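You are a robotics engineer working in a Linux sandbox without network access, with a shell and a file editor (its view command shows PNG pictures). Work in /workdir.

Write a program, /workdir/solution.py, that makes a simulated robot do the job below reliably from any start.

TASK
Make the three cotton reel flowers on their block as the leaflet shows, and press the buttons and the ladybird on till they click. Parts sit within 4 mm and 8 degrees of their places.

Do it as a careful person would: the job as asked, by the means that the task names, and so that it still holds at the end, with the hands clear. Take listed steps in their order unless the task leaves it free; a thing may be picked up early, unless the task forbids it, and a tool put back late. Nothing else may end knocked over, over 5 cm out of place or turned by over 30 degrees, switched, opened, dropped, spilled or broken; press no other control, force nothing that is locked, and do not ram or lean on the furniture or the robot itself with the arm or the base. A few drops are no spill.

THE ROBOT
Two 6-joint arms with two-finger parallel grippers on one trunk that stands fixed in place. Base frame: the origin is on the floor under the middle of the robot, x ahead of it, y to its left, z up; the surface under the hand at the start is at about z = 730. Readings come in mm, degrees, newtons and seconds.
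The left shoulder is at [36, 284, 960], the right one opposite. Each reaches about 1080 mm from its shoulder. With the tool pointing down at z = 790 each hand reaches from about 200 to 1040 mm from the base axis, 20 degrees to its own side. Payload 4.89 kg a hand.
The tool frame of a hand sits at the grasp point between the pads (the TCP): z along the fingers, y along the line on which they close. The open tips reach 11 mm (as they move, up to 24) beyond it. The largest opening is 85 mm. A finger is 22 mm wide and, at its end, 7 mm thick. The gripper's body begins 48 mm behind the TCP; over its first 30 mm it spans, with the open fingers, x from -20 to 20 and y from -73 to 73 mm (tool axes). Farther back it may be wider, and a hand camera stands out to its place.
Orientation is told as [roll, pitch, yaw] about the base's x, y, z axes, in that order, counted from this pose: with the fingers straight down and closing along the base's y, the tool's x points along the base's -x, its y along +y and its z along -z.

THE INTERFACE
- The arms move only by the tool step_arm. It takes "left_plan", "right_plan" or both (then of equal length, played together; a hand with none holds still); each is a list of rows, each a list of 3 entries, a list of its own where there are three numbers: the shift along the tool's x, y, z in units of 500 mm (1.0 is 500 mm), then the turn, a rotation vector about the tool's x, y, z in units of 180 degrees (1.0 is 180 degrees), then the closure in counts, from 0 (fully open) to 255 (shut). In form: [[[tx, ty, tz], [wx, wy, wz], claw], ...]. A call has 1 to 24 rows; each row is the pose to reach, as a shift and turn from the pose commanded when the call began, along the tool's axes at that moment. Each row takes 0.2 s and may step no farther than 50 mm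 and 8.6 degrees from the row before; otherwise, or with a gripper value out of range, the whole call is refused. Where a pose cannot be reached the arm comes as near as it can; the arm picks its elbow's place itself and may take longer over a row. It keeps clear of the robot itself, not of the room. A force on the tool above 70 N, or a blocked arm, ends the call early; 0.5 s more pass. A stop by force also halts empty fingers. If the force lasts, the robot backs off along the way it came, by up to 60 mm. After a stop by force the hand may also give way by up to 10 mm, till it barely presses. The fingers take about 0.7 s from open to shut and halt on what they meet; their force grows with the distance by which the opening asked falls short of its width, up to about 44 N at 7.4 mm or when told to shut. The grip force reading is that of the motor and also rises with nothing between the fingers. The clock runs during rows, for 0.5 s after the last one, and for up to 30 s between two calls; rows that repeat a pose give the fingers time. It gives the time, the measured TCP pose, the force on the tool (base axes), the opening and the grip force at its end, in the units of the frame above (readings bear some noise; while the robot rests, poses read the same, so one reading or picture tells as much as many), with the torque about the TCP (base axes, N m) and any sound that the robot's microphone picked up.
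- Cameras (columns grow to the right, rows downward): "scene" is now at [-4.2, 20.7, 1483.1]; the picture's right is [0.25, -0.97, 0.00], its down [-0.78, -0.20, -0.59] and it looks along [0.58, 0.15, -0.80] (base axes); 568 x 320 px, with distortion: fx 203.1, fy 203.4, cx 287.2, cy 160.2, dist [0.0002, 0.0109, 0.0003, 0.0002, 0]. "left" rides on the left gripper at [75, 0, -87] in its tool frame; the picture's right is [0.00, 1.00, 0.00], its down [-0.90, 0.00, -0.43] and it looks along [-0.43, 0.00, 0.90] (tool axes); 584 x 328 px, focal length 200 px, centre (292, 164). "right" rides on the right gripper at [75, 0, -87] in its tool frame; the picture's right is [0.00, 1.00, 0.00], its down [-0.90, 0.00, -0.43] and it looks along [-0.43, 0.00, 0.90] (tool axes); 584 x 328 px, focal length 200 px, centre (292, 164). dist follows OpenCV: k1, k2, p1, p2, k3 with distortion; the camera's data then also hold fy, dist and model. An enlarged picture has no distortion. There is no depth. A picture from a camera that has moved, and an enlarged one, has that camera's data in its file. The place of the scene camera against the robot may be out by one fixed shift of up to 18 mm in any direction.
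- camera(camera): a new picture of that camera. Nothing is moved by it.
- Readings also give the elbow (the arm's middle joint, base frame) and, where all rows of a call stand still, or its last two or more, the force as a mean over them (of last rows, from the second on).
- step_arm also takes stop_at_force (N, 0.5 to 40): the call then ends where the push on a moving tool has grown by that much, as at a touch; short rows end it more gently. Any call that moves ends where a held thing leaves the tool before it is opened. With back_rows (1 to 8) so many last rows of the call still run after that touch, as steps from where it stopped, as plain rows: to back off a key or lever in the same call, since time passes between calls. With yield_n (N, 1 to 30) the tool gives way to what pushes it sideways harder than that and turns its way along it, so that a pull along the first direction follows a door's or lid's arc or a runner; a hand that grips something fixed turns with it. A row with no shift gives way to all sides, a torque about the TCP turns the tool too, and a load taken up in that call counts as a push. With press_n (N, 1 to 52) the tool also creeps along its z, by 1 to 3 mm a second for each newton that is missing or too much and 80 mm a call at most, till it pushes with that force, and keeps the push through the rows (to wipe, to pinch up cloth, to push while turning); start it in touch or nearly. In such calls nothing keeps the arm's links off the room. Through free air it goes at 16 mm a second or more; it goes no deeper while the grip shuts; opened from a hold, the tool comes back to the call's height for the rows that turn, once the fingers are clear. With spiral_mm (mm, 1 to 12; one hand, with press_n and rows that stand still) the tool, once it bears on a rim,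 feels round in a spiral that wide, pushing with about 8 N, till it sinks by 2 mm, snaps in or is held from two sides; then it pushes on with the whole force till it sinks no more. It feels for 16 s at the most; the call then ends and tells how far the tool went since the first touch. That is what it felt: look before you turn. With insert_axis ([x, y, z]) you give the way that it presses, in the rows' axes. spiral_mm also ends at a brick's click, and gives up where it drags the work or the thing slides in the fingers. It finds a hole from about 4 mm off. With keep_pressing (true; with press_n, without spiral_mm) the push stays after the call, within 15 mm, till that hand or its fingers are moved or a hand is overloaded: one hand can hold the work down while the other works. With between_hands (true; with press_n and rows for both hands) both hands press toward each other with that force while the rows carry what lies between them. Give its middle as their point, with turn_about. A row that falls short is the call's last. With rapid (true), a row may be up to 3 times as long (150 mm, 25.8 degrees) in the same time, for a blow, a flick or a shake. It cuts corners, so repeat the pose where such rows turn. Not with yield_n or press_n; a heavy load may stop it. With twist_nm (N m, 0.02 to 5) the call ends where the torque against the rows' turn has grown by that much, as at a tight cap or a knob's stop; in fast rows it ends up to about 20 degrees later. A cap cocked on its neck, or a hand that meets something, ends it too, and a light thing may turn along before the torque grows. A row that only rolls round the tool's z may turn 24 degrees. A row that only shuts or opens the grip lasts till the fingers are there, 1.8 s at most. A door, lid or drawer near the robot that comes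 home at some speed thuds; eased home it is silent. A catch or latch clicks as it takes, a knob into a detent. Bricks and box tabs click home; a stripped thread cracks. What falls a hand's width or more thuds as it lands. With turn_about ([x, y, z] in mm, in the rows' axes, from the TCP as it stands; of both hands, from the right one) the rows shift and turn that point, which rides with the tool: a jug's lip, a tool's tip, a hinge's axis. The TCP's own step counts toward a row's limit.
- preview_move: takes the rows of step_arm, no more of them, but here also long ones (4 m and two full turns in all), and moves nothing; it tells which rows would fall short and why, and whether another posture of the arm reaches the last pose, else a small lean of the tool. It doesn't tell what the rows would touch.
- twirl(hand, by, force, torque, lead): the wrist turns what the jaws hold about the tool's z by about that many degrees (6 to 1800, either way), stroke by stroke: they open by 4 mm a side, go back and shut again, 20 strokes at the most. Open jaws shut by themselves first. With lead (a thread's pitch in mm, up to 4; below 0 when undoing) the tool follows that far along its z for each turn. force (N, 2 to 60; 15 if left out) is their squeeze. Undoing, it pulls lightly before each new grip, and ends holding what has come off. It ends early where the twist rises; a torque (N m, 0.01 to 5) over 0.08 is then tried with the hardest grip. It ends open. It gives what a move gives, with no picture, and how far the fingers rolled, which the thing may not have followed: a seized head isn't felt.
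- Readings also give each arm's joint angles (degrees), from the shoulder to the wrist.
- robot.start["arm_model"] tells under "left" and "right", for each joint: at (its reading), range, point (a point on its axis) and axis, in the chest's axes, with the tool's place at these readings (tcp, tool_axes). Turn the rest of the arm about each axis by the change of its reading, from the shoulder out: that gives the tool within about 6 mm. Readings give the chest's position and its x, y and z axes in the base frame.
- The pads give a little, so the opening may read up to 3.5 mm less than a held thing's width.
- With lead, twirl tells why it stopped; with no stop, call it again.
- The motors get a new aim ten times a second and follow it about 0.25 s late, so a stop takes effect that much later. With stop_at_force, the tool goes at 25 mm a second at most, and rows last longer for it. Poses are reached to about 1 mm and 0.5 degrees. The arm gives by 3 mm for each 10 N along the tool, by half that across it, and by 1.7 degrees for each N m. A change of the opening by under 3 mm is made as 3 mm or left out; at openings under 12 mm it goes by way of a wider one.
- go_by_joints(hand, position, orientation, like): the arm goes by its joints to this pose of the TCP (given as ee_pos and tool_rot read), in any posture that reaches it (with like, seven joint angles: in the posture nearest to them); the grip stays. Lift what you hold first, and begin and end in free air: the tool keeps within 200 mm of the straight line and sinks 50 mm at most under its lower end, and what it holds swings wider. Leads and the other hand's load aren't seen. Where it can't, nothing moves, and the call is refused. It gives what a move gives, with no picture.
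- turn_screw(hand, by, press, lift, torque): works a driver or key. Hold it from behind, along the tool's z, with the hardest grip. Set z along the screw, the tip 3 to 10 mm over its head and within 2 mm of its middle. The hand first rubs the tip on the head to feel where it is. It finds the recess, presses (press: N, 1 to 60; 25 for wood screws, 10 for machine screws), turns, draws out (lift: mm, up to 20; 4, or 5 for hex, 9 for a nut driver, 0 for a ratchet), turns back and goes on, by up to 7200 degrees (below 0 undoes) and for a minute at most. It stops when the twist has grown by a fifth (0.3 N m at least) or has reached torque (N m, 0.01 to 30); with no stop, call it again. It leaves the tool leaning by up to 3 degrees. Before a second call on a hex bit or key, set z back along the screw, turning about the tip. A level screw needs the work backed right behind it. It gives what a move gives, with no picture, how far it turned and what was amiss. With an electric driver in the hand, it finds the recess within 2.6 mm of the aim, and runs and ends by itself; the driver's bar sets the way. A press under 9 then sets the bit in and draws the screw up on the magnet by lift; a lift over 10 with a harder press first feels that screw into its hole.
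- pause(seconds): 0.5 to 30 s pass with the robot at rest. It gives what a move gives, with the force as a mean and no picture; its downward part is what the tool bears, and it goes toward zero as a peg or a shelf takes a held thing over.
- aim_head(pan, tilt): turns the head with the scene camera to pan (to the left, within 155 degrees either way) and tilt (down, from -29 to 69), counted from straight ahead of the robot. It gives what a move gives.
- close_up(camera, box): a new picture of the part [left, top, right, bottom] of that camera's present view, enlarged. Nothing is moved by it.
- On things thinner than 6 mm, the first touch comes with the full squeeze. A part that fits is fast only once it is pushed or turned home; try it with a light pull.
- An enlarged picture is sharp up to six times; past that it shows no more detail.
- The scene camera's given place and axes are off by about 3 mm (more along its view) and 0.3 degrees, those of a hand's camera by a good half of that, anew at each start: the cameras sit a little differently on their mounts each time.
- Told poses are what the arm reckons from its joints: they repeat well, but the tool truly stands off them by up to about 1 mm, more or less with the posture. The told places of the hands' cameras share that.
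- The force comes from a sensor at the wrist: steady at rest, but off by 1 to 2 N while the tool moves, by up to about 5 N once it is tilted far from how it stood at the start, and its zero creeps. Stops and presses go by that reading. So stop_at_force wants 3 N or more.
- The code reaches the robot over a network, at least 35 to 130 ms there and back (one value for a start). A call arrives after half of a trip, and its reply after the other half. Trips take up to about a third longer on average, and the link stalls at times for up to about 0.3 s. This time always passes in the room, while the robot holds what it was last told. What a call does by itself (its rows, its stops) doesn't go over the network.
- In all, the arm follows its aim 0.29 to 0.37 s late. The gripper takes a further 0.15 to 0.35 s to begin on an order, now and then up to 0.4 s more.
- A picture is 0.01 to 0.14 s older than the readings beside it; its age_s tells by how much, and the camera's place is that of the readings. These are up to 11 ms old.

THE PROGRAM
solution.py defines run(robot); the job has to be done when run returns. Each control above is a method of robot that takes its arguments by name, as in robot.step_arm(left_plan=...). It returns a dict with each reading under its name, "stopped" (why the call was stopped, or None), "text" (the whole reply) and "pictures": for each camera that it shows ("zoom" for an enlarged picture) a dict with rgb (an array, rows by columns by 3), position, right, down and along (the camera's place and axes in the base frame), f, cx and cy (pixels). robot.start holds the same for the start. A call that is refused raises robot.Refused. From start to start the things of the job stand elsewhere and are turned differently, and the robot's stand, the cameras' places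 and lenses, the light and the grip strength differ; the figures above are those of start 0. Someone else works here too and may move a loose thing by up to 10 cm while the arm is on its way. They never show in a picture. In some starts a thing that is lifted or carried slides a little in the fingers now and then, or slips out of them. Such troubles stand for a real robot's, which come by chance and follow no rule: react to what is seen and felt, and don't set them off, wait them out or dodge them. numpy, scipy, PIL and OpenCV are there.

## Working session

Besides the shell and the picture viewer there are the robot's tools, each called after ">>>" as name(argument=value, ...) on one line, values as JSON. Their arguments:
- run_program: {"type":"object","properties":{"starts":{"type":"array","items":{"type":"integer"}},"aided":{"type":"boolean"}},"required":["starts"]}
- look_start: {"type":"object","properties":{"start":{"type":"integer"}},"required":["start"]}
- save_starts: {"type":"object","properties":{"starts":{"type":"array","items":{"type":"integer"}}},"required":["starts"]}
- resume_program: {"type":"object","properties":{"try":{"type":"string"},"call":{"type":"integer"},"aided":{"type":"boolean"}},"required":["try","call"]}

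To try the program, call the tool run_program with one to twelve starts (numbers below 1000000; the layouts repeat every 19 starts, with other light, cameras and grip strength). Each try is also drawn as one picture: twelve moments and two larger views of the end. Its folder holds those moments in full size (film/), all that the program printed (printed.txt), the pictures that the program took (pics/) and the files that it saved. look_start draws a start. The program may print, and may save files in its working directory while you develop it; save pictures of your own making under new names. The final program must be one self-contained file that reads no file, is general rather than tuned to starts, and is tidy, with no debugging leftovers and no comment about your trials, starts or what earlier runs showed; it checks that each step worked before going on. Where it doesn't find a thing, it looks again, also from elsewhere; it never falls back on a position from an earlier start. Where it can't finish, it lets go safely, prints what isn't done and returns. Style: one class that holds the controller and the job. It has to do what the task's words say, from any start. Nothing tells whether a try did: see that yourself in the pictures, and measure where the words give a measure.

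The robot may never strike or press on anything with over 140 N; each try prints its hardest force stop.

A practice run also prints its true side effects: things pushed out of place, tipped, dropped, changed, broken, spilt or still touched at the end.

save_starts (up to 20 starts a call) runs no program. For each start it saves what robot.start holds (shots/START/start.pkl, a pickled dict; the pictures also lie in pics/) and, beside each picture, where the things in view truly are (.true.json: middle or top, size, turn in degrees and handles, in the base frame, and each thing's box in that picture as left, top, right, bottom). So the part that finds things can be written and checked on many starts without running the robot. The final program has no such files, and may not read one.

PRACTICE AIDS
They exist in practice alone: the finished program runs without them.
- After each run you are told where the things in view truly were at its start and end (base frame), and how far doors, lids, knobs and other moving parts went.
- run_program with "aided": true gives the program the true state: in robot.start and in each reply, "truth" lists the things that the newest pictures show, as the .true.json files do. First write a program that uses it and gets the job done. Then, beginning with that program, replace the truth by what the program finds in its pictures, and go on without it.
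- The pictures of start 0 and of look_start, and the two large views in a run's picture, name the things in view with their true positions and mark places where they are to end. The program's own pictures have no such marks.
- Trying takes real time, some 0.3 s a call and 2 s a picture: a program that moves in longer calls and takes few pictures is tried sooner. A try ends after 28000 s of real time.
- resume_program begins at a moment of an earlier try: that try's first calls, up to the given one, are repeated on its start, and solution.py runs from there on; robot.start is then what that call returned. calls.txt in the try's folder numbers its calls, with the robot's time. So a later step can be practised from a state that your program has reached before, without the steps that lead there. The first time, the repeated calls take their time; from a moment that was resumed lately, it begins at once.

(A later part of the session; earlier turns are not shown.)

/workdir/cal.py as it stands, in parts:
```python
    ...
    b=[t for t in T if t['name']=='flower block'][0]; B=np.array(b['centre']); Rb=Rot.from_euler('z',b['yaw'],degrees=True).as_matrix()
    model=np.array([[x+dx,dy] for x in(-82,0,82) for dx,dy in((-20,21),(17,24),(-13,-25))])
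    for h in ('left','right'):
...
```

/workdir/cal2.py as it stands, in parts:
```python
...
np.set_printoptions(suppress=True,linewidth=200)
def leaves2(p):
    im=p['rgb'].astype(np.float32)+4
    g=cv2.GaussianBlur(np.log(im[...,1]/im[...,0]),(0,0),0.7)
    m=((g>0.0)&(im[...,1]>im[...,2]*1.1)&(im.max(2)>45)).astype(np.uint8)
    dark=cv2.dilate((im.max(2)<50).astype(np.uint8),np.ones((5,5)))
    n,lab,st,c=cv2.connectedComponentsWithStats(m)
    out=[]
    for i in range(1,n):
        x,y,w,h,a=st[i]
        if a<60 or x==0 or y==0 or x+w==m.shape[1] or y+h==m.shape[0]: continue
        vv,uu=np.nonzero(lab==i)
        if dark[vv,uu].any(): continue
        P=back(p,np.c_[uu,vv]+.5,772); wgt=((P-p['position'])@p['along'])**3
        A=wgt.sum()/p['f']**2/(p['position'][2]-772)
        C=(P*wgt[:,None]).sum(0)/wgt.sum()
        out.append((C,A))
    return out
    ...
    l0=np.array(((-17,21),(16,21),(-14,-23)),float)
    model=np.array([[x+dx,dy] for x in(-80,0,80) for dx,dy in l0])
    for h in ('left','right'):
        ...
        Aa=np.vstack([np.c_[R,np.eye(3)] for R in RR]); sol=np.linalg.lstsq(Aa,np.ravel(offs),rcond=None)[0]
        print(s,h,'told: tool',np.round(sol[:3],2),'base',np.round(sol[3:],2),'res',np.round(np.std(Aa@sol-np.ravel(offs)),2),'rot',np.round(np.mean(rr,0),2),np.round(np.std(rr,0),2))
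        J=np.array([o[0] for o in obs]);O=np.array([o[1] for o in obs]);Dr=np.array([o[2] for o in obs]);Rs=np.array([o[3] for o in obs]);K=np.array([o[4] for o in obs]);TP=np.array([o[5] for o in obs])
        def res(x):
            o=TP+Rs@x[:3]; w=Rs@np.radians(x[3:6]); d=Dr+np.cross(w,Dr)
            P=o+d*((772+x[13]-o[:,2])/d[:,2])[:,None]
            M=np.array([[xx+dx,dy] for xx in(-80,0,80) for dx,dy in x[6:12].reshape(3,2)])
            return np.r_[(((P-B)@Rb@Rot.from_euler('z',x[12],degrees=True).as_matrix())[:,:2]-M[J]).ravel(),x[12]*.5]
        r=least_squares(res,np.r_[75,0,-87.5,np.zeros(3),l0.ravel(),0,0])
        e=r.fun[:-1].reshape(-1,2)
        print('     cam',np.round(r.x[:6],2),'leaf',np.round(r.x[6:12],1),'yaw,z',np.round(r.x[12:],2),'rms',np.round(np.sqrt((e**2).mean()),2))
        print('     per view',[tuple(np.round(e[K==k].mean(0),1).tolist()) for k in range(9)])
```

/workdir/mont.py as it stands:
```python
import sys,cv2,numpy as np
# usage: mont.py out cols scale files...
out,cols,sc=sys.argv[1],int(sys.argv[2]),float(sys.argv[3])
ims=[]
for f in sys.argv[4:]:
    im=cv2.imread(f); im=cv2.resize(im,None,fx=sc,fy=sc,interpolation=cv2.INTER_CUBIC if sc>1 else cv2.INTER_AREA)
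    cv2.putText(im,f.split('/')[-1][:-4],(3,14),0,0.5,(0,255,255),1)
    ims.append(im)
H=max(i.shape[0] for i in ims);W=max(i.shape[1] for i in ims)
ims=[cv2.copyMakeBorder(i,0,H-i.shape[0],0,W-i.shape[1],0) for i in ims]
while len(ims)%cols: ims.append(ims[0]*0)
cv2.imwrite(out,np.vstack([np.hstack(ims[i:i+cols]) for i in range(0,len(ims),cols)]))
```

```bash
cd /workdir; python3 - <<'EOF'
s=open('cal2.py').read()
s=s.replace("for x in(-80,0,80)","for x in(-82,0,82)").replace("for xx in(-80,0,80)","for xx in(-x[14],0,x[14])").replace("l0.ravel(),0,0]","l0.ravel(),0,0,82]").replace("772+x[13]","766+x[13]").replace("+.5,772)","+.5,766)").replace("[2]-772)","[2]-766)")
s=s.replace("print('     per view'","0 and print('     per view'").replace("print(s,h,'told","0 and print(s,h,'told").replace("'     cam'","s,h,np.round(sol[3:],2),'cam'")
s=s.replace("x[12]*.5]","x[12]*.5,(x[14]-82)*W]").replace("r.fun[:-1]","r.fun[:-2]").replace("def leaves2","W=float(sys.argv[1])\ndef leaves2")
open('cal3.py','w').write(s)
EOF
python3 cal3.py 0; echo; python3 cal3.py 100
```

```text
0 left [ 0.27 -1.14 -0.44] cam [ 74.17   1.36 -86.75   0.07  -0.     0.71] leaf [-17.8  20.9  15.6  22.6 -13.5 -23.9] yaw,z [-0.79  0.68 82.09] rms 0.11
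0 right [-0.42  0.41  0.52] cam [ 74.49   0.18 -90.02  -0.19  -0.08  -0.05] leaf [-17.8  20.9  15.7  22.6 -13.5 -24.1] yaw,z [-0.24  0.14 82.29] rms 0.16
1 left [-0.71  0.84  0.45] cam [ 74.47  -1.96 -86.52  -0.05  -0.17  -0.31] leaf [-17.6  20.8  15.8  22.5 -13.3 -24. ] yaw,z [ 0.27  0.08 81.94] rms 0.13
1 right [ 0.6  -0.12  0.59] cam [ 72.62  -0.27 -86.36  -0.04  -0.11   0.58] leaf [-17.6  20.9  15.9  22.6 -13.4 -24.1] yaw,z [-0.51 -0.03 82.45] rms 0.15
4 left [ 0.11  0.94 -0.29] cam [ 74.08   0.49 -86.3    0.03   0.12   0.03] leaf [-18.   20.9  15.5  22.7 -13.8 -24. ] yaw,z [-0.41  0.41 82.32] rms 0.18
4 right [ 0.26 -0.42  0.77] cam [ 74.74   2.39 -87.21  -0.03   0.09  -0.5 ] leaf [-18.2  21.8  15.3  23.5 -14.  -23.1] yaw,z [-0.06  0.01 82.25] rms 0.17
6 left [-0.03 -1.1   0.51] cam [ 73.35  -2.48 -87.21   0.17   0.06  -0.24] leaf [-17.1  20.1  16.1  21.7 -12.9 -24.6] yaw,z [-0.18  0.34 81.69] rms 0.13
6 right [-0.38  0.6   1.27] cam [ 75.01   1.47 -87.17  -0.09  -0.06  -0.69] leaf [-17.5  21.2  15.8  22.9 -13.3 -23.6] yaw,z [ 0.12 -0.77 81.9 ] rms 0.11

0 left [ 0.27 -1.14 -0.44] cam [ 74.05   1.35 -86.54   0.07   0.01   0.71] leaf [-17.8  20.9  15.6  22.6 -13.5 -23.9] yaw,z [-0.79  0.68 82.  ] rms 0.11
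0 right [-0.42  0.41  0.52] cam [ 74.07   0.15 -89.37  -0.2   -0.05  -0.05] leaf [-17.7  20.8  15.7  22.6 -13.5 -24. ] yaw,z [-0.25  0.13 82.  ] rms 0.16
1 left [-0.71  0.84  0.45] cam [ 74.57  -1.98 -86.65  -0.05  -0.18  -0.32] leaf [-17.6  20.9  15.8  22.6 -13.4 -24. ] yaw,z [ 0.28  0.07 82.  ] rms 0.13
1 right [ 0.6  -0.12  0.59] cam [ 71.9   -0.13 -85.41  -0.04  -0.03   0.68] leaf [-17.5  20.8  15.9  22.5 -13.3 -24. ] yaw,z [-0.6  -0.04 82.  ] rms 0.15
4 left [ 0.11  0.94 -0.29] cam [ 73.56   0.48 -85.61   0.04   0.17   0.  ] leaf [-18.   20.9  15.4  22.6 -13.7 -23.9] yaw,z [-0.38  0.44 82.  ] rms 0.18
4 right [ 0.26 -0.42  0.77] cam [ 74.35   2.37 -86.69  -0.02   0.13  -0.51] leaf [-18.1  21.7  15.2  23.4 -13.9 -23. ] yaw,z [-0.04  0.04 82.  ] rms 0.17
6 left [-0.03 -1.1   0.51] cam [ 73.84  -2.59 -87.85   0.17   0.01  -0.29] leaf [-17.1  20.2  16.2  21.8 -13.  -24.7] yaw,z [-0.14  0.32 82.  ] rms 0.14
6 right [-0.38  0.6   1.27] cam [ 75.17   1.44 -87.38  -0.09  -0.07  -0.71] leaf [-17.5  21.2  15.8  22.9 -13.3 -23.6] yaw,z [ 0.13 -0.77 82.  ] rms 0.11
```

```bash
cd /workdir
cat > dev1.py <<'EOF'
import numpy as np, cv2, pickle
from scipy.spatial.transform import Rotation as Rot
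R0=np.diag([-1.,1,-1])
LOG=open('log.txt','w')
def log(*a): print(*a,file=LOG,flush=True)
def rpy2R(r): return Rot.from_euler('xyz',r,degrees=True).as_matrix()@R0
def R2rpy(R): return Rot.from_matrix(R@R0).as_euler('xyz',degrees=True)
def toolR(yaw,pitch=0): return Rot.from_euler('z',yaw,degrees=True).as_matrix()@Rot.from_euler('y',pitch,degrees=True).as_matrix()@R0
def cl(w): return int(round(255*(1-w/85)))
class D:
    def __init__(s,robot):
        s.r=robot; s.s=robot.start; s.claw={'left':0,'right':0}; s.truth=robot.start.get('truth',[]); s.out=[]
    def pose(s,h): return np.array(s.s[h+'_ee_pos'],float),rpy2R(s.s[h+'_tool_rot'])
    def rep(s,h,tag):
        log(tag,h,s.s['clock'],s.s[h+'_ee_pos'],s.s[h+'_tool_rot'],'F',s.s[h+'_contact_force'],'op',s.s[h+'_opening'],s.s[h+'_gripper_force'],'stop:',s.s['stopped'],[l for l in s.s['text'].split('\n') if not l.startswith(('left','right','chest','head','clock'))])
    def move(s,h,p=None,R=None,w=None,step=45,astep=8,hold=0,**kw):
        p0,Ra=s.pose(h)
        p=p0 if p is None else np.array(p,float); R=Ra if R is None else R
        if w is not None: s.claw[h]=cl(w)
        d=Ra.T@(p-p0); wv=Rot.from_matrix(Ra.T@R).as_rotvec(degrees=True)
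        n=int(max(1,np.ceil(np.linalg.norm(d)/step),np.ceil(np.linalg.norm(wv)/astep)))
        rows=[[list(d*(i+1)/n/500),list(wv*(i+1)/n/180),s.claw[h]] for i in range(n)]
        if n>24:
            s.s=s.r.step_arm(**{h+'_plan':rows[:24]},**kw)
            if s.s['stopped']: s.rep(h,'part'); return s.s
            return s.move(h,p,R,step=step,astep=astep,**kw)
        s.s=s.r.step_arm(**{h+'_plan':(rows+[rows[-1]]*hold)[:24]},**kw)
        s.rep(h,f'move {np.round(p,1)} {kw}')
        return s.s
    def grip(s,h,w,n=4,**kw):
        s.claw[h]=cl(w); s.s=s.r.step_arm(**{h+'_plan':[[[0,0,0],[0,0,0],s.claw[h]]]*n},**kw); s.rep(h,f'grip {w} {kw}')
    def cam(s,h):
        p,R=s.pose(h)
        return dict(position=p+R@[75,0,-87],right=R@[0,1,0],down=R@[-.903,0,-.43],along=R@[-.43,0,.903],f=200.1,cx=292,cy=164)
    def proj(s,c,P):
        d=np.array(P,float)-c['position']; z=d@c['along']
        return np.array([c['cx']+c['f']*(d@c['right'])/z,c['cy']+c['f']*(d@c['down'])/z]),z
    def zoom(s,h,P,half,tag=''):
        c=s.cam(h) if h!='scene' else s.r.start['pictures']['scene']
        (u,v),z=s.proj(c,P); r=half*c['f']/z
        box=[max(0,u-r*1.78),max(0,v-r),min(584 if h!='scene' else 568,u+r*1.78),min(328 if h!='scene' else 320,v+r)]
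        r=s.r.close_up(camera=h,box=[float(b) for b in box]); z=r['pictures']['zoom']
        s.truth=r.get('truth',[])
        if 'left_ee_pos' in r: s.s=r
        s.out.append(dict(tag=tag,pic=z,hand=h,state={k:v for k,v in s.s.items() if k!='pictures'},truth=s.truth)); cv2.imwrite(f'p{len(s.out):02d}_{tag}.png',z['rgb'][...,::-1])
        pickle.dump(s.out,open('out.pkl','wb'))
        return z
    def T(s,name): return [t for t in s.r.start['truth'] if t['name']==name]
    def C(s,name,i=0): return np.array(s.T(name)[i]['centre'],float)
EOF
cat dev1.py > solution.py; cat >> solution.py <<'EOF'
def run(robot):
    d=D(robot)
    B=d.C('flower block')+[0,0,15]
    for h,sg in (('left',1),('right',-1)):
        for yaw,z,pit in ((0,880,0),(-110,880,0),(-30,880,25),(30,880,-20),(110,880,0),(90,930,0)):
            R=toolR(yaw,pit); d.move(h,B-R@[-10,0,z-772],R,w=85); d.zoom(h,B,70,'block')
        d.move(h,[450,sg*450,1000],toolR(0))
    log(list(robot.close_up(camera='left',box=[100,100,200,150]).keys()))
    h='right'
    for w in (85,60,40,25,14,0):
        d.move(h,[500,-80,770],toolR(0),w=w,hold=3)
        d.zoom(h,[500,-80,755],32,'finger%d'%w)
        d.move(h,[500,-80,738+24+1-13*(w/85)**2.2],toolR(0))
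        d.move(h,[500,-80,740],toolR(0),step=.6,stop_at_force=4)
        d.s=robot.pause(seconds=0.6); d.rep(h,'pause')
    for name,w,zt in (('wooden ladybird',25,740),('orange tin flower',17,744),('yellow button',22,740)):
        c=d.C(name); yaw=d.T(name)[0]['yaw'] if 'lady' in name else 0
        R=toolR(yaw-90 if 'lady' in name else 0)
        d.move(h,[*d.pose(h)[0][:2],830])
        d.move(h,[c[0],c[1],830],R,w=w+10)
        d.move(h,[c[0],c[1],zt+23],R)
        d.zoom(h,c,25,'pre'); d.grip(h,0); d.zoom(h,c,25,'gripped')
        d.move(h,[c[0],c[1],830],R); d.zoom(h,[c[0],c[1],808],32 if 'tin' in name else 22,'inhand')
        P=np.array([430,0,1000.])
        d.move(h,[430,-50,900],toolR(90))
        d.move(h,P,toolR(90,-80))
        p,Rr=d.pose(h); Q=p+Rr@[0,0,22]
        Rl=toolR(-90,-25); d.move('left',Q-Rl@[0,0,110]+[0,20,0],Rl)
        d.zoom('left',Q,32 if 'tin' in name else 18,'under')
        d.move('left',[450,450,1000],toolR(0))
        d.move(h,[430,-50,900],toolR(90)); d.move(h,[c[0],c[1],830],R); d.move(h,[c[0],c[1],zt+23.5],R); d.grip(h,w+10)
        d.move(h,[c[0],c[1],830],R)
        # side views
        for yw,pit,dist in ((0,-40,35),(-70,-40,35),(0,25.5,0),(90,25.5,0)):
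            Rv=toolR(yw,pit)
            cam=c-Rv@[-.43,0,.903]*(170 if pit<0 else 150)
            d.move(h,cam-Rv@[75,0,-87]+([0,0,22] if pit<0 else 0),Rv,w=85)
            d.zoom(h,c,32 if 'tin' in name else 17,'side')
        d.move(h,[c[0],c[1],850],toolR(0))
EOF
```

```text
(no output)
```

>>> run_program(starts=[0], aided=true)

```text
start 0: the program ran to its end; ended at 219 s after 138 calls; force stops 0; side effects: none; picture: runs/008_start0/film.png
truly, at the start (base frame, mm): flower block middle [452.0, 192.0, 751.0], turned 37.0 degrees; short green stem middle [585.0, 422.0, 801.0], turned 90.0 degrees; pink cotton reel middle [385.0, 597.0, 754.0], turned 36.0 degrees; pink tin flower middle [688.0, -98.0, 736.0], turned -139.0 degrees; long green stem middle [585.0, 538.0, 828.0], turned 90.0 degrees; purple cotton reel middle [362.0, 501.0, 758.0], turned -24.0 degrees; purple tin flower middle [432.0, -168.0, 744.0], turned -97.0 degrees; medium green stem middle [585.0, 480.0, 814.0], turned 90.0 degrees; orange cotton reel middle [521.0, 444.0, 758.0], turned 92.0 degrees; orange tin flower middle [551.0, -23.0, 744.0], turned -15.0 degrees; yellow button middle [373.0, 15.0, 743.0], turned -180.0 degrees; yellow button middle [689.0, -195.0, 735.0], turned 102.0 degrees; yellow button middle [584.0, -195.0, 735.0], turned 44.0 degrees; wooden ladybird middle [474.0, 15.0, 745.0], turned 38.0 degrees; petal board middle [490.0, -80.0, 734.0], turned -90.0 degrees; flower leaflet middle [726.0, 200.0, 863.0], turned -90.0 degrees
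truly, at the end (base frame, mm): flower block middle [452.0, 192.0, 751.0], turned 37.0 degrees; short green stem middle [585.0, 422.0, 801.0], turned 90.0 degrees; pink cotton reel middle [385.0, 597.0, 754.0], turned 36.0 degrees; pink tin flower middle [688.0, -98.0, 736.0], turned -139.0 degrees; long green stem middle [585.0, 538.0, 828.0], turned 90.0 degrees; purple cotton reel middle [362.0, 501.0, 758.0], turned -24.0 degrees; purple tin flower middle [432.0, -168.0, 744.0], turned -97.0 degrees; medium green stem middle [585.0, 480.0, 814.0], turned 90.0 degrees; orange cotton reel middle [521.0, 444.0, 758.0], turned 92.0 degrees; orange tin flower middle [551.0, -23.0, 744.0], turned -24.0 degrees; yellow button middle [374.0, 15.0, 743.0], turned -180.0 degrees; yellow button middle [689.0, -195.0, 735.0], turned 102.0 degrees; yellow button middle [584.0, -195.0, 735.0], turned 44.0 degrees; wooden ladybird middle [474.0, 15.0, 745.0], turned 38.0 degrees; petal board middle [490.0, -80.0, 734.0], turned -90.0 degrees; stem board middle [490.0, 480.0, 747.0], turned -90.0 degrees
```

```bash
cd /workdir; R=$(ls -d runs/*start0 | tail -1); echo $R; grep -E "pause|stop_at|grip|\['stopped" $R/log.txt | cut -c1-260; grep -v "stop: None" $R/log.txt | grep -v stop_at| cut -c1-250; python3 mont.py pics/a.png 4 0.85 $(ls $R/p*_*.png | grep -v -E "block|finger")
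```

```text
runs/008_start0
['stopped', 'text', '5.84 times; it has an f, cx and cy of its own', 'truth', 'pictures']
move [500. -80. 740.] {'stop_at_force': 4} right 48.9 [500.5, -79.8, 749.0] [0.0, 0.1, 0.0] F [0.2, -0.1, 1.7] op 85.0 0.0 stop: stopped in row 7 (right hand): the force on the tool changed by as much as was asked; the commanded pose now lies on the row's line
pause right 50.1 [500.4, -79.8, 749.1] [0.1, -0.3, 0.0] F [0.1, -0.4, 1.1] op 85.0 0.1 stop: None []
pause right 55.6 [500.3, -79.9, 756.7] [0.0, 0.1, 0.0] F [0.2, -0.6, 1.0] op 60.5 0.0 stop: None []
pause right 61.1 [499.4, -80.1, 760.4] [0.1, -0.3, 0.0] F [0.0, 0.4, 0.7] op 40.2 0.4 stop: None []
pause right 66.7 [500.4, -79.7, 761.9] [-0.1, 0.2, 0.0] F [0.3, -0.2, 0.9] op 25.2 0.0 stop: None []
pause right 72.3 [499.9, -80.5, 762.2] [-0.1, 0.2, 0.0] F [0.6, -0.2, 0.7] op 14.3 0.1 stop: None []
pause right 78.0 [499.4, -80.0, 761.9] [0.0, 0.1, 0.0] F [0.5, -0.1, 0.8] op 0.0 32.4 stop: None []
grip 0 {} right 84.9 [473.5, 14.8, 762.9] [0.0, 0.1, -52.0] F [0.7, -0.1, 1.2] op 25.2 44.1 stop: None []
grip 35 {} right 110.8 [473.6, 15.0, 763.9] [-0.1, 0.1, -51.9] F [0.4, 0.4, 1.2] op 34.6 0.0 stop: None []
grip 0 {} right 133.7 [550.7, -23.4, 767.7] [0.1, 0.0, 0.2] F [0.1, 0.5, 0.4] op 14.7 44.0 stop: None []
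grip 27 {} right 157.5 [550.3, -23.0, 767.8] [-0.1, 0.2, -0.2] F [-0.5, 0.0, 0.8] op 26.9 0.1 stop: None []
grip 0 {} right 179.8 [372.9, 15.7, 762.4] [0.2, 0.2, -0.1] F [0.4, 0.3, 0.6] op 22.0 43.8 stop: None []
grip 32 {} right 203.5 [373.3, 14.9, 763.8] [0.0, 0.0, 0.0] F [-0.1, 0.2, 0.9] op 31.8 0.0 stop: None []
['stopped', 'text', '5.84 times; it has an f, cx and cy of its own', 'truth', 'pictures']
part right 54.4 [500.3, -79.9, 756.7] [0.0, 0.1, 0.0] F [0.4, -0.2, 1.3] op 60.5 0.0 stop: stopped in row 5 (right hand): the force on the tool changed by as much as was asked; the commanded pose now lies on the row's line, as far along as the tool g
part right 59.9 [499.4, -80.1, 760.4] [0.0, -0.3, 0.0] F [0.6, 0.4, 0.8] op 40.2 0.4 stop: stopped in row 5 (right hand): the force on the tool changed by as much as was asked; the commanded pose now lies on the row's line, as far along as the tool g
part right 65.5 [500.5, -79.8, 761.9] [0.0, 0.2, 0.0] F [0.3, 0.0, 1.2] op 25.2 0.1 stop: stopped in row 6 (right hand): the force on the tool changed by as much as was asked; the commanded pose now lies on the row's line, as far along as the tool go
part right 71.1 [499.9, -80.6, 762.1] [0.0, 0.1, 0.0] F [0.1, 0.1, 1.7] op 14.3 0.0 stop: stopped in row 6 (right hand): the force on the tool changed by as much as was asked; the commanded pose now lies on the row's line, as far along as the tool go
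part right 76.8 [499.4, -80.0, 761.9] [0.0, 0.1, 0.0] F [0.8, 0.2, 1.7] op 0.0 34.2 stop: stopped in row 6 (right hand): the force on the tool changed by as much as was asked; the commanded pose now lies on the row's line, as far along as the tool go
```

View /workdir/pics/a.png

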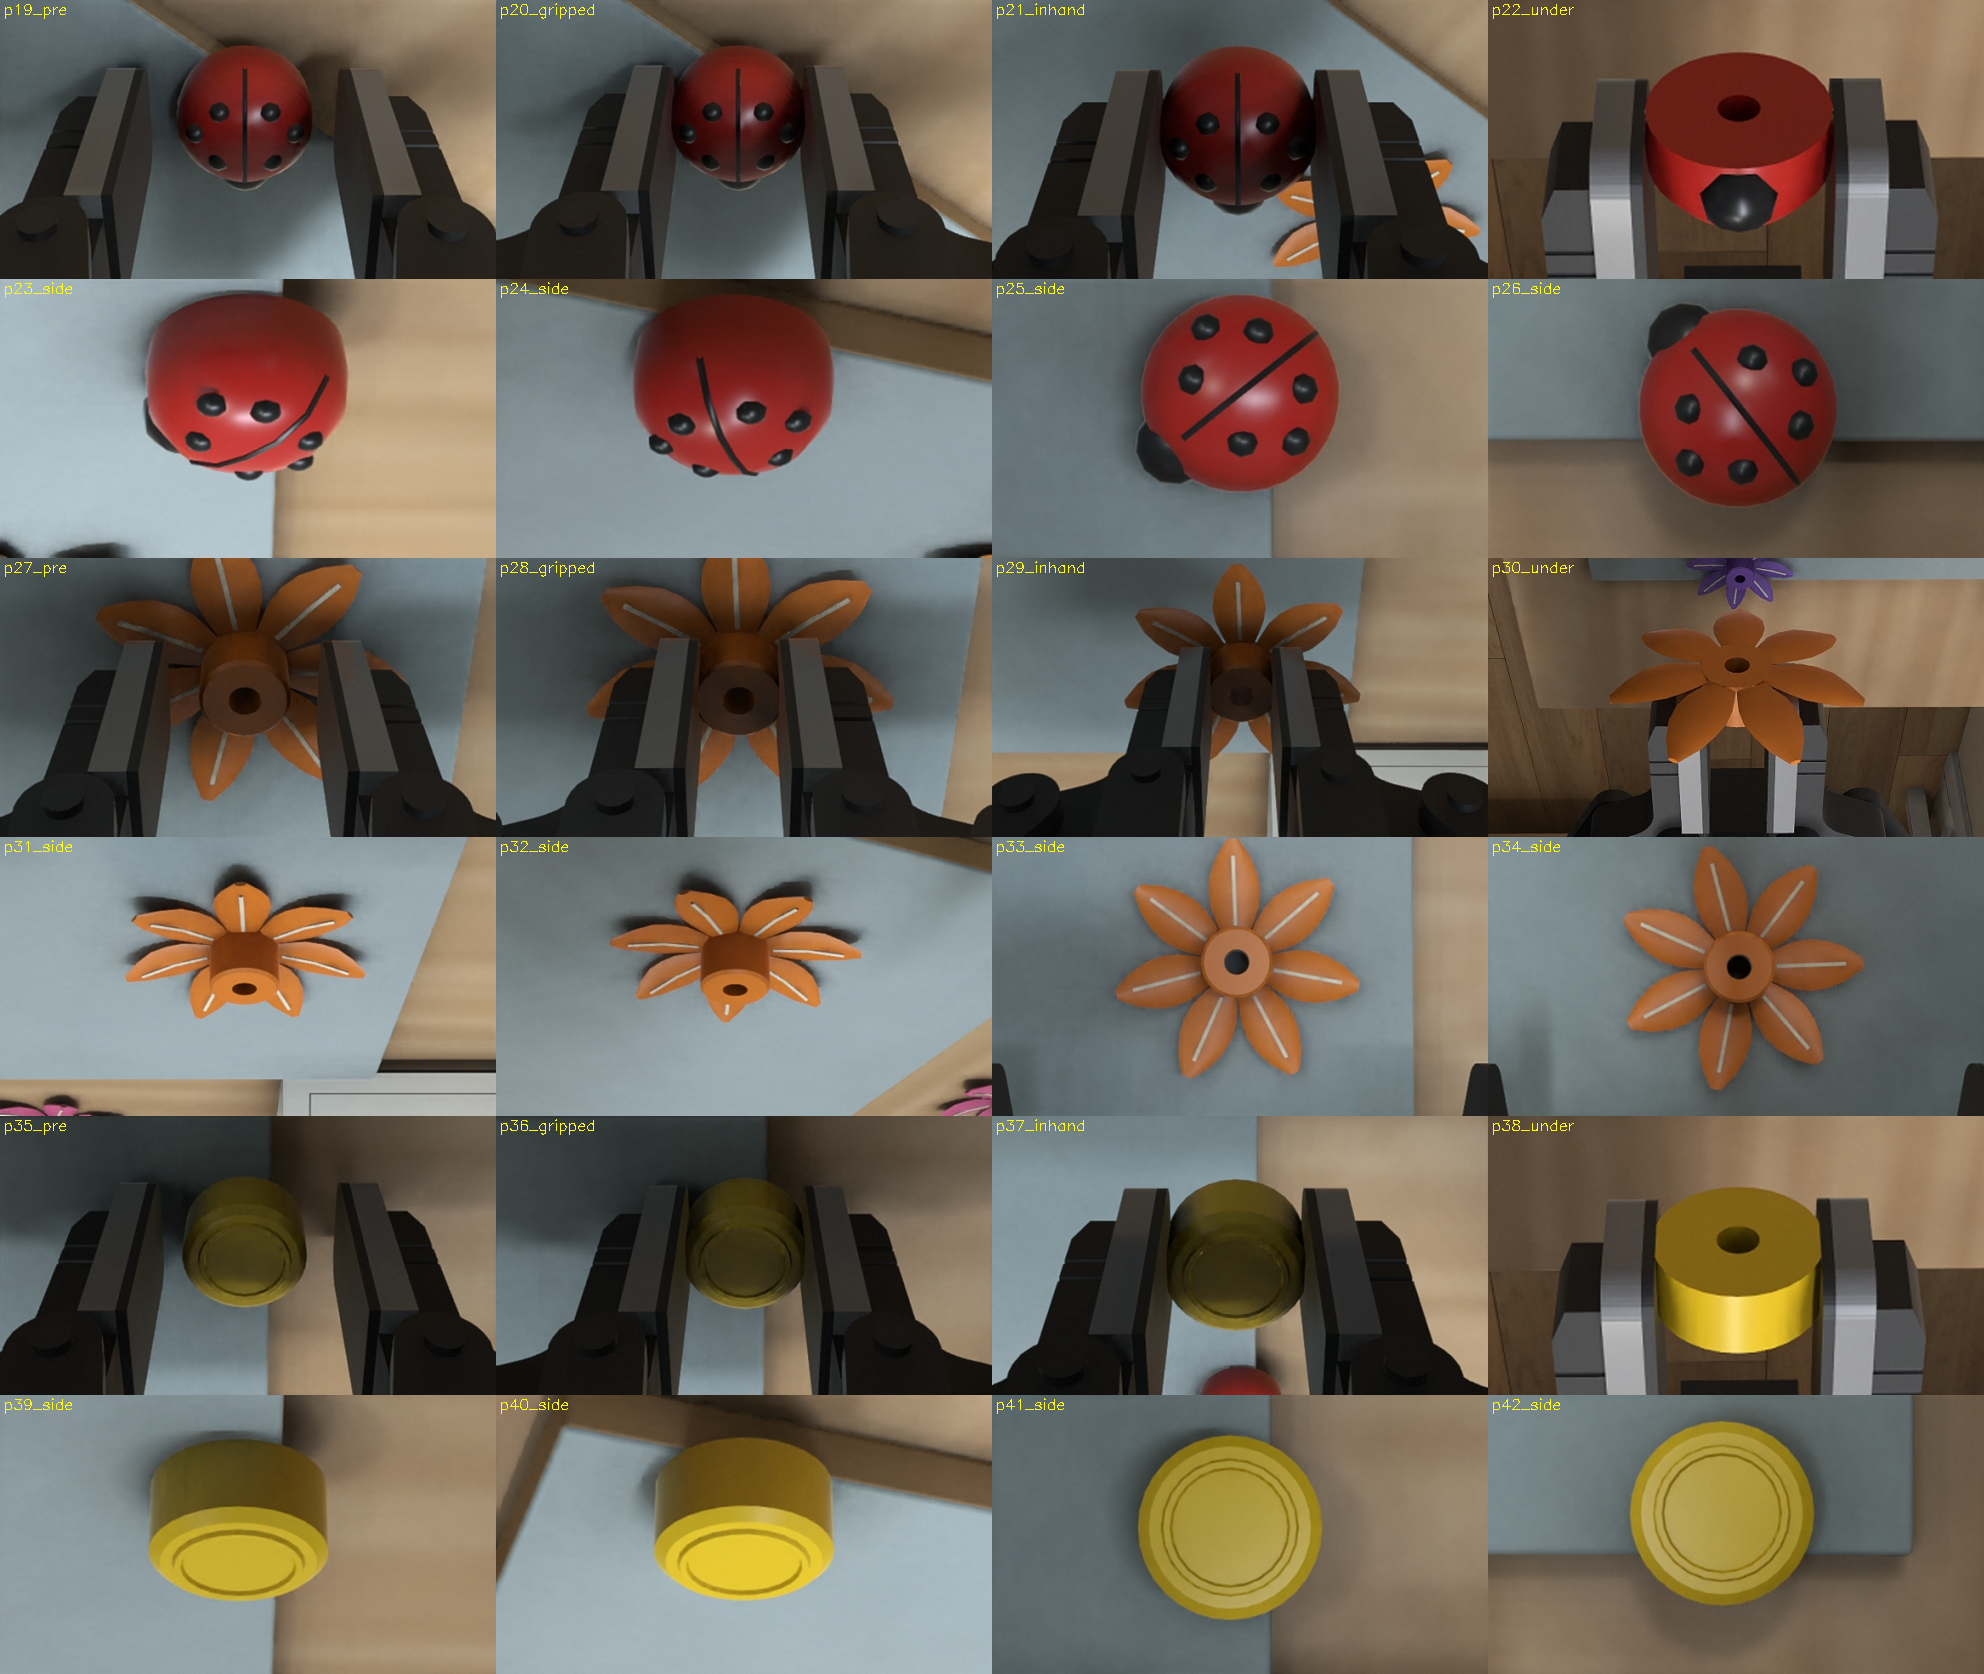

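```bash
cd /workdir
cat dev1.py > solution.py; cat >> solution.py <<'EOF'
def run(robot):
    d=D(robot); h='right'
    log(list(robot.camera(camera='left').keys()))
    def pr(tag,t):
        p,R=d.pose(h); log('##',tag,np.round(p-t,1),d.s[h+'_tool_rot'],d.s[h+'_contact_force'])
    def rel(dv,n,hold=0,**kw):
        p,R=d.pose(h); v=R0.T@np.array(dv,float)
        rows=[[list(v*(i+1)/n/500),[0,0,0],0] for i in range(n)]
        d.s=robot.step_arm(**{h+'_plan':rows+[rows[-1]]*hold},**kw)
    t=np.array(robot.start['right_ee_pos'])
    for dv,n,hold,kw in [([-100,100,-100],4,0,{}),([0,0,-20],2,0,{}),([0,0,-20],2,3,{}),([0,0,-3],2,0,{}),([0,0,-3],6,0,{}),([.5,0,0],1,0,{}),([0,.5,0],1,0,{}),([-1,0,0],1,0,{}),([0,-1,0],2,2,{}),([.3,.3,0],1,0,{}),([0,0,-10],10,0,dict(stop_at_force=5)),([0,0,-10],10,0,dict(stop_at_force=5)),([0,0,-5],10,0,dict(stop_at_force=5)),([0,0,-20],10,0,dict(stop_at_force=5)),([100,0,50],4,4,{}),([-100,0,0],12,0,{}),([0,0,-40],20,0,{})]:
        t=t+dv; rel(dv,n,hold,**kw); pr(f'{dv} {n} {hold}',t)
        d.s=robot.pause(seconds=.5); pr('   pause',t)
        rel([0,0,0],1); pr('   zero',t)
EOF
```

```text
(no output)
```

>>> run_program(starts=[3])

```text
start 3: the program ran to its end; ended at 66 s after 52 calls; force stops 0; side effects: none; picture: runs/009_start3/film.png
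truly, at the start (base frame, mm): flower block middle [556.0, 203.0, 751.0], turned 104.0 degrees; short green stem middle [635.0, 422.0, 801.0], turned 90.0 degrees; pink cotton reel middle [551.0, 616.0, 745.0], turned 168.0 degrees; pink tin flower middle [591.0, -184.0, 743.0], turned 5.0 degrees; long green stem middle [635.0, 538.0, 828.0], turned 90.0 degrees; purple cotton reel middle [407.0, 534.0, 758.0], turned 49.0 degrees; purple tin flower middle [449.0, -76.0, 744.0], turned 31.0 degrees; medium green stem middle [635.0, 480.0, 814.0], turned 90.0 degrees; orange cotton reel middle [462.0, 628.0, 750.0], turned -24.0 degrees; orange tin flower middle [561.0, -34.0, 744.0], turned -113.0 degrees; yellow button middle [451.0, 12.0, 743.0], turned -67.0 degrees; yellow button middle [633.0, -58.0, 743.0], turned -168.0 degrees; yellow button middle [424.0, -185.0, 741.0], turned 93.0 degrees; wooden ladybird middle [634.0, 27.0, 743.0], turned 85.0 degrees; flower leaflet middle [776.0, 200.0, 863.0], turned -90.0 degrees; petal board middle [540.0, -80.0, 734.0], turned -90.0 degrees
truly, at the end (base frame, mm): flower block middle [556.0, 203.0, 751.0], turned 104.0 degrees; short green stem middle [635.0, 422.0, 801.0], turned 90.0 degrees; pink cotton reel middle [551.0, 616.0, 745.0], turned 168.0 degrees; pink tin flower middle [591.0, -184.0, 743.0], turned 5.0 degrees; long green stem middle [635.0, 538.0, 828.0], turned 90.0 degrees; purple cotton reel middle [407.0, 534.0, 758.0], turned 49.0 degrees; purple tin flower middle [449.0, -76.0, 744.0], turned 31.0 degrees; medium green stem middle [635.0, 480.0, 814.0], turned 90.0 degrees; orange cotton reel middle [462.0, 628.0, 750.0], turned -24.0 degrees; orange tin flower middle [561.0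, -34.0, 744.0], turned -113.0 degrees; yellow button middle [451.0, 12.0, 743.0], turned -67.0 degrees; yellow button middle [633.0, -58.0, 743.0], turned -168.0 degrees; yellow button middle [424.0, -185.0, 741.0], turned 93.0 degrees; wooden ladybird middle [634.0, 27.0, 743.0], turned 85.0 degrees; petal board middle [540.0, -80.0, 734.0], turned -90.0 degrees; flower leaflet middle [776.0, 200.0, 863.0], turned -90.0 degrees
```

```bash
cd /workdir; R=$(ls -d runs/*start3 | tail -1); cat $R/log.txt | cut -c1-200
```

```text
['stopped', 'text', 'taken', 'pictures']
## [-100, 100, -100] 4 0 [ 0.   0.3 -0.3] [-0.1, -0.1, -0.1] [0.2, -0.1, 0.4]
##    pause [ 0.2 -0.1 -0.1] [0.0, 0.0, -0.1] [0.6, -0.3, 0.5]
##    zero [ 0.2 -0.1 -0.1] [0.0, 0.0, 0.0] [0.4, 0.0, 0.3]
## [0, 0, -20] 2 0 [0.4 0.  0.2] [0.0, 0.0, -0.1] [0.2, -0.2, 0.4]
##    pause [0.4 0.  0.2] [0.0, -0.1, -0.1] [0.1, -0.7, 0.8]
##    zero [0.4 0.  0.2] [0.0, 0.0, -0.1] [0.5, -0.3, 0.7]
## [0, 0, -20] 2 3 [0.4 0.  0.2] [0.0, -0.1, -0.1] [0.3, 0.1, 0.5]
##    pause [0.4 0.  0.2] [0.0, -0.1, -0.1] [0.3, 0.3, 0.4]
##    zero [0.4 0.  0.2] [0.0, -0.1, -0.1] [0.2, 0.3, 0.7]
## [0, 0, -3] 2 0 [ 0.4 -0.1  0. ] [0.0, 0.0, -0.1] [0.0, -0.2, 0.7]
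##    pause [ 0.5 -0.1  0.1] [0.0, -0.1, -0.1] [0.0, 0.0, 0.6]
##    zero [ 0.5 -0.1  0.1] [0.0, 0.0, -0.1] [0.1, -0.5, 0.5]
## [0, 0, -3] 6 0 [ 0.3 -0.1 -0.1] [0.0, 0.0, -0.1] [0.6, -0.3, 0.4]
##    pause [ 0.4 -0.1  0. ] [0.0, 0.0, -0.1] [0.6, -0.7, 0.4]
##    zero [ 0.4 -0.1 -0.1] [0.0, 0.0, -0.1] [0.4, -0.3, 0.3]
## [0.5, 0, 0] 1 0 [-0.1 -0.1 -0.1] [0.0, 0.0, -0.1] [0.4, -0.4, 0.3]
##    pause [-0.1 -0.1 -0.1] [0.0, 0.0, -0.1] [0.4, -0.5, 0.4]
##    zero [-0.1 -0.1 -0.1] [0.0, 0.0, -0.1] [0.4, -0.3, 0.3]
## [0, 0.5, 0] 1 0 [ 0.8 -0.3  0.1] [0.0, 0.0, -0.1] [0.1, 0.0, 0.5]
##    pause [ 0.8 -0.3  0.1] [0.0, 0.0, -0.1] [0.2, 0.3, 0.4]
##    zero [ 0.8 -0.3  0. ] [0.0, 0.0, -0.1] [0.2, 0.2, 0.4]
## [-1, 0, 0] 1 0 [0.4 0.3 0. ] [0.0, -0.1, -0.1] [0.4, 0.3, 0.7]
##    pause [ 0.5  0.3 -0.1] [0.0, 0.0, -0.1] [0.8, 0.3, 0.6]
##    zero [ 0.5  0.3 -0.1] [0.0, 0.0, -0.1] [0.4, 0.5, 0.5]
## [0, -1, 0] 2 2 [0.  0.  0.1] [0.0, 0.0, -0.1] [0.7, 1.2, 0.4]
##    pause [0.  0.  0.1] [0.0, 0.0, -0.1] [0.6, 0.8, 0.8]
##    zero [-0.1  0.   0.1] [0.0, 0.0, -0.1] [0.9, 0.9, 0.7]
## [0.3, 0.3, 0] 1 0 [0.6 0.1 0. ] [0.0, 0.0, -0.1] [0.9, 1.0, 0.5]
##    pause [0.5 0.1 0.1] [0.0, 0.0, -0.1] [1.0, 0.9, 0.6]
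##    zero [0.5 0.1 0.1] [0.0, 0.0, -0.1] [0.6, 1.1, 1.1]
## [0, 0, -10] 10 0 [ 0.7  0.2 -0.2] [0.0, 0.0, -0.1] [0.5, 0.3, 0.8]
##    pause [ 0.7  0.2 -0.1] [0.0, 0.0, -0.1] [0.6, -0.3, 0.8]
##    zero [ 0.7  0.2 -0.1] [0.0, 0.0, -0.1] [0.4, -0.2, 0.8]
## [0, 0, -10] 10 0 [ 0.5 -0.1 -0.1] [0.0, 0.0, -0.1] [-0.2, 0.5, 1.0]
##    pause [ 0.5 -0.1 -0.1] [0.0, 0.0, -0.1] [0.0, 0.2, 0.8]
##    zero [ 0.5 -0.1 -0.1] [0.0, 0.0, -0.1] [0.2, 0.4, 0.9]
## [0, 0, -5] 10 0 [0.1 0.1 0. ] [0.0, -0.1, -0.1] [0.0, 0.4, 1.1]
##    pause [0.1 0.1 0. ] [0.0, -0.1, -0.1] [0.1, 0.5, 1.0]
##    zero [0.1 0.1 0. ] [0.0, -0.1, -0.1] [0.2, 0.7, 0.8]
## [0, 0, -20] 10 0 [ 0.   0.1 -0.1] [0.0, 0.0, -0.1] [0.2, -0.1, 0.0]
##    pause [0.  0.2 0. ] [0.0, -0.1, -0.1] [0.2, 0.0, -0.2]
##    zero [0.  0.1 0. ] [0.0, 0.0, -0.1] [0.1, -0.1, 0.2]
## [100, 0, 50] 4 4 [0.1 0.1 0. ] [0.0, -0.1, 0.0] [-0.2, -0.3, 0.1]
##    pause [0.1 0.1 0. ] [0.0, 0.0, -0.1] [-0.2, -0.2, 0.1]
##    zero [0.1 0.1 0. ] [0.0, 0.0, -0.1] [-0.3, -0.1, 0.2]
## [-100, 0, 0] 12 0 [ 0.3 -0.5  0. ] [0.0, -0.1, -0.1] [1.2, 0.4, 1.0]
##    pause [ 0.3 -0.6 -0.1] [0.0, 0.0, -0.1] [1.0, 0.4, 0.7]
##    zero [ 0.3 -0.5 -0.1] [0.0, -0.1, -0.1] [0.9, 0.7, 0.7]
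## [0, 0, -40] 20 0 [ 0.9 -0.1  0.1] [0.0, -0.1, -0.1] [0.2, 0.4, 1.1]
##    pause [ 0.8 -0.1  0.1] [0.0, -0.1, -0.1] [0.4, 0.1, 0.8]
##    zero [ 0.8 -0.1  0.1] [0.0, 0.0, -0.1] [0.5, 0.2, 0.7]
```

```bash
cd /workdir
python3 - <<'EOF'
import pickle,numpy as np,cv2,json
ims=[]
for s,L in ((0,(726,200)),(5,(676,100)),(16,(826,250)),(18,(676,50))):
    c=pickle.load(open(f'shots/{s}/start.pkl','rb'))['pictures']['scene']
    xs=L[0]+np.arange(400,-600,-2.);ys=L[1]+np.arange(900,-900,-2.)
    Y,X=np.meshgrid(ys,xs);P=np.stack([X,Y,X*0+730],-1).reshape(-1,3)-c['position']
    Pc=P@np.c_[c['right'],c['down'],c['along']]
    uv=cv2.projectPoints(Pc,np.zeros(3),np.zeros(3),np.array([[c['f'],0,c['cx']],[0,c['fy'],c['cy']],[0,0,1]]),np.array(c['dist'],float))[0].reshape(*X.shape,2).astype(np.float32)
    im=cv2.remap(c['rgb'][...,::-1].copy(),uv[...,0]-.5,uv[...,1]-.5,cv2.INTER_CUBIC)
    for k in range(0,500,50): cv2.line(im,(0,k),(900,k),(255,255,255),1) if k%100==0 else 0; cv2.putText(im,str(400-2*k),(0,k+10),0,.4,(0,0,255),1)
    for k in range(50,900,100): cv2.line(im,(k,0),(k,500),(255,255,255),1); cv2.putText(im,str(900-2*k),(k,490),0,.4,(0,0,255),1)
    ims.append(im); print(c['dist'],c['f'])
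cv2.imwrite('pics/a.png',np.vstack([np.hstack(ims[:2]),np.hstack(ims[2:])]))
EOF
```

```text
[0.0002 0.0109 0.0003 0.0002 0.    ] 203.1
[0.0002 0.0109 0.0003 0.0002 0.    ] 227.8
[0.0002 0.0109 0.0003 0.0002 0.    ] 205.2
[0.0002 0.0109 0.0003 0.0002 0.    ] 240.3
```

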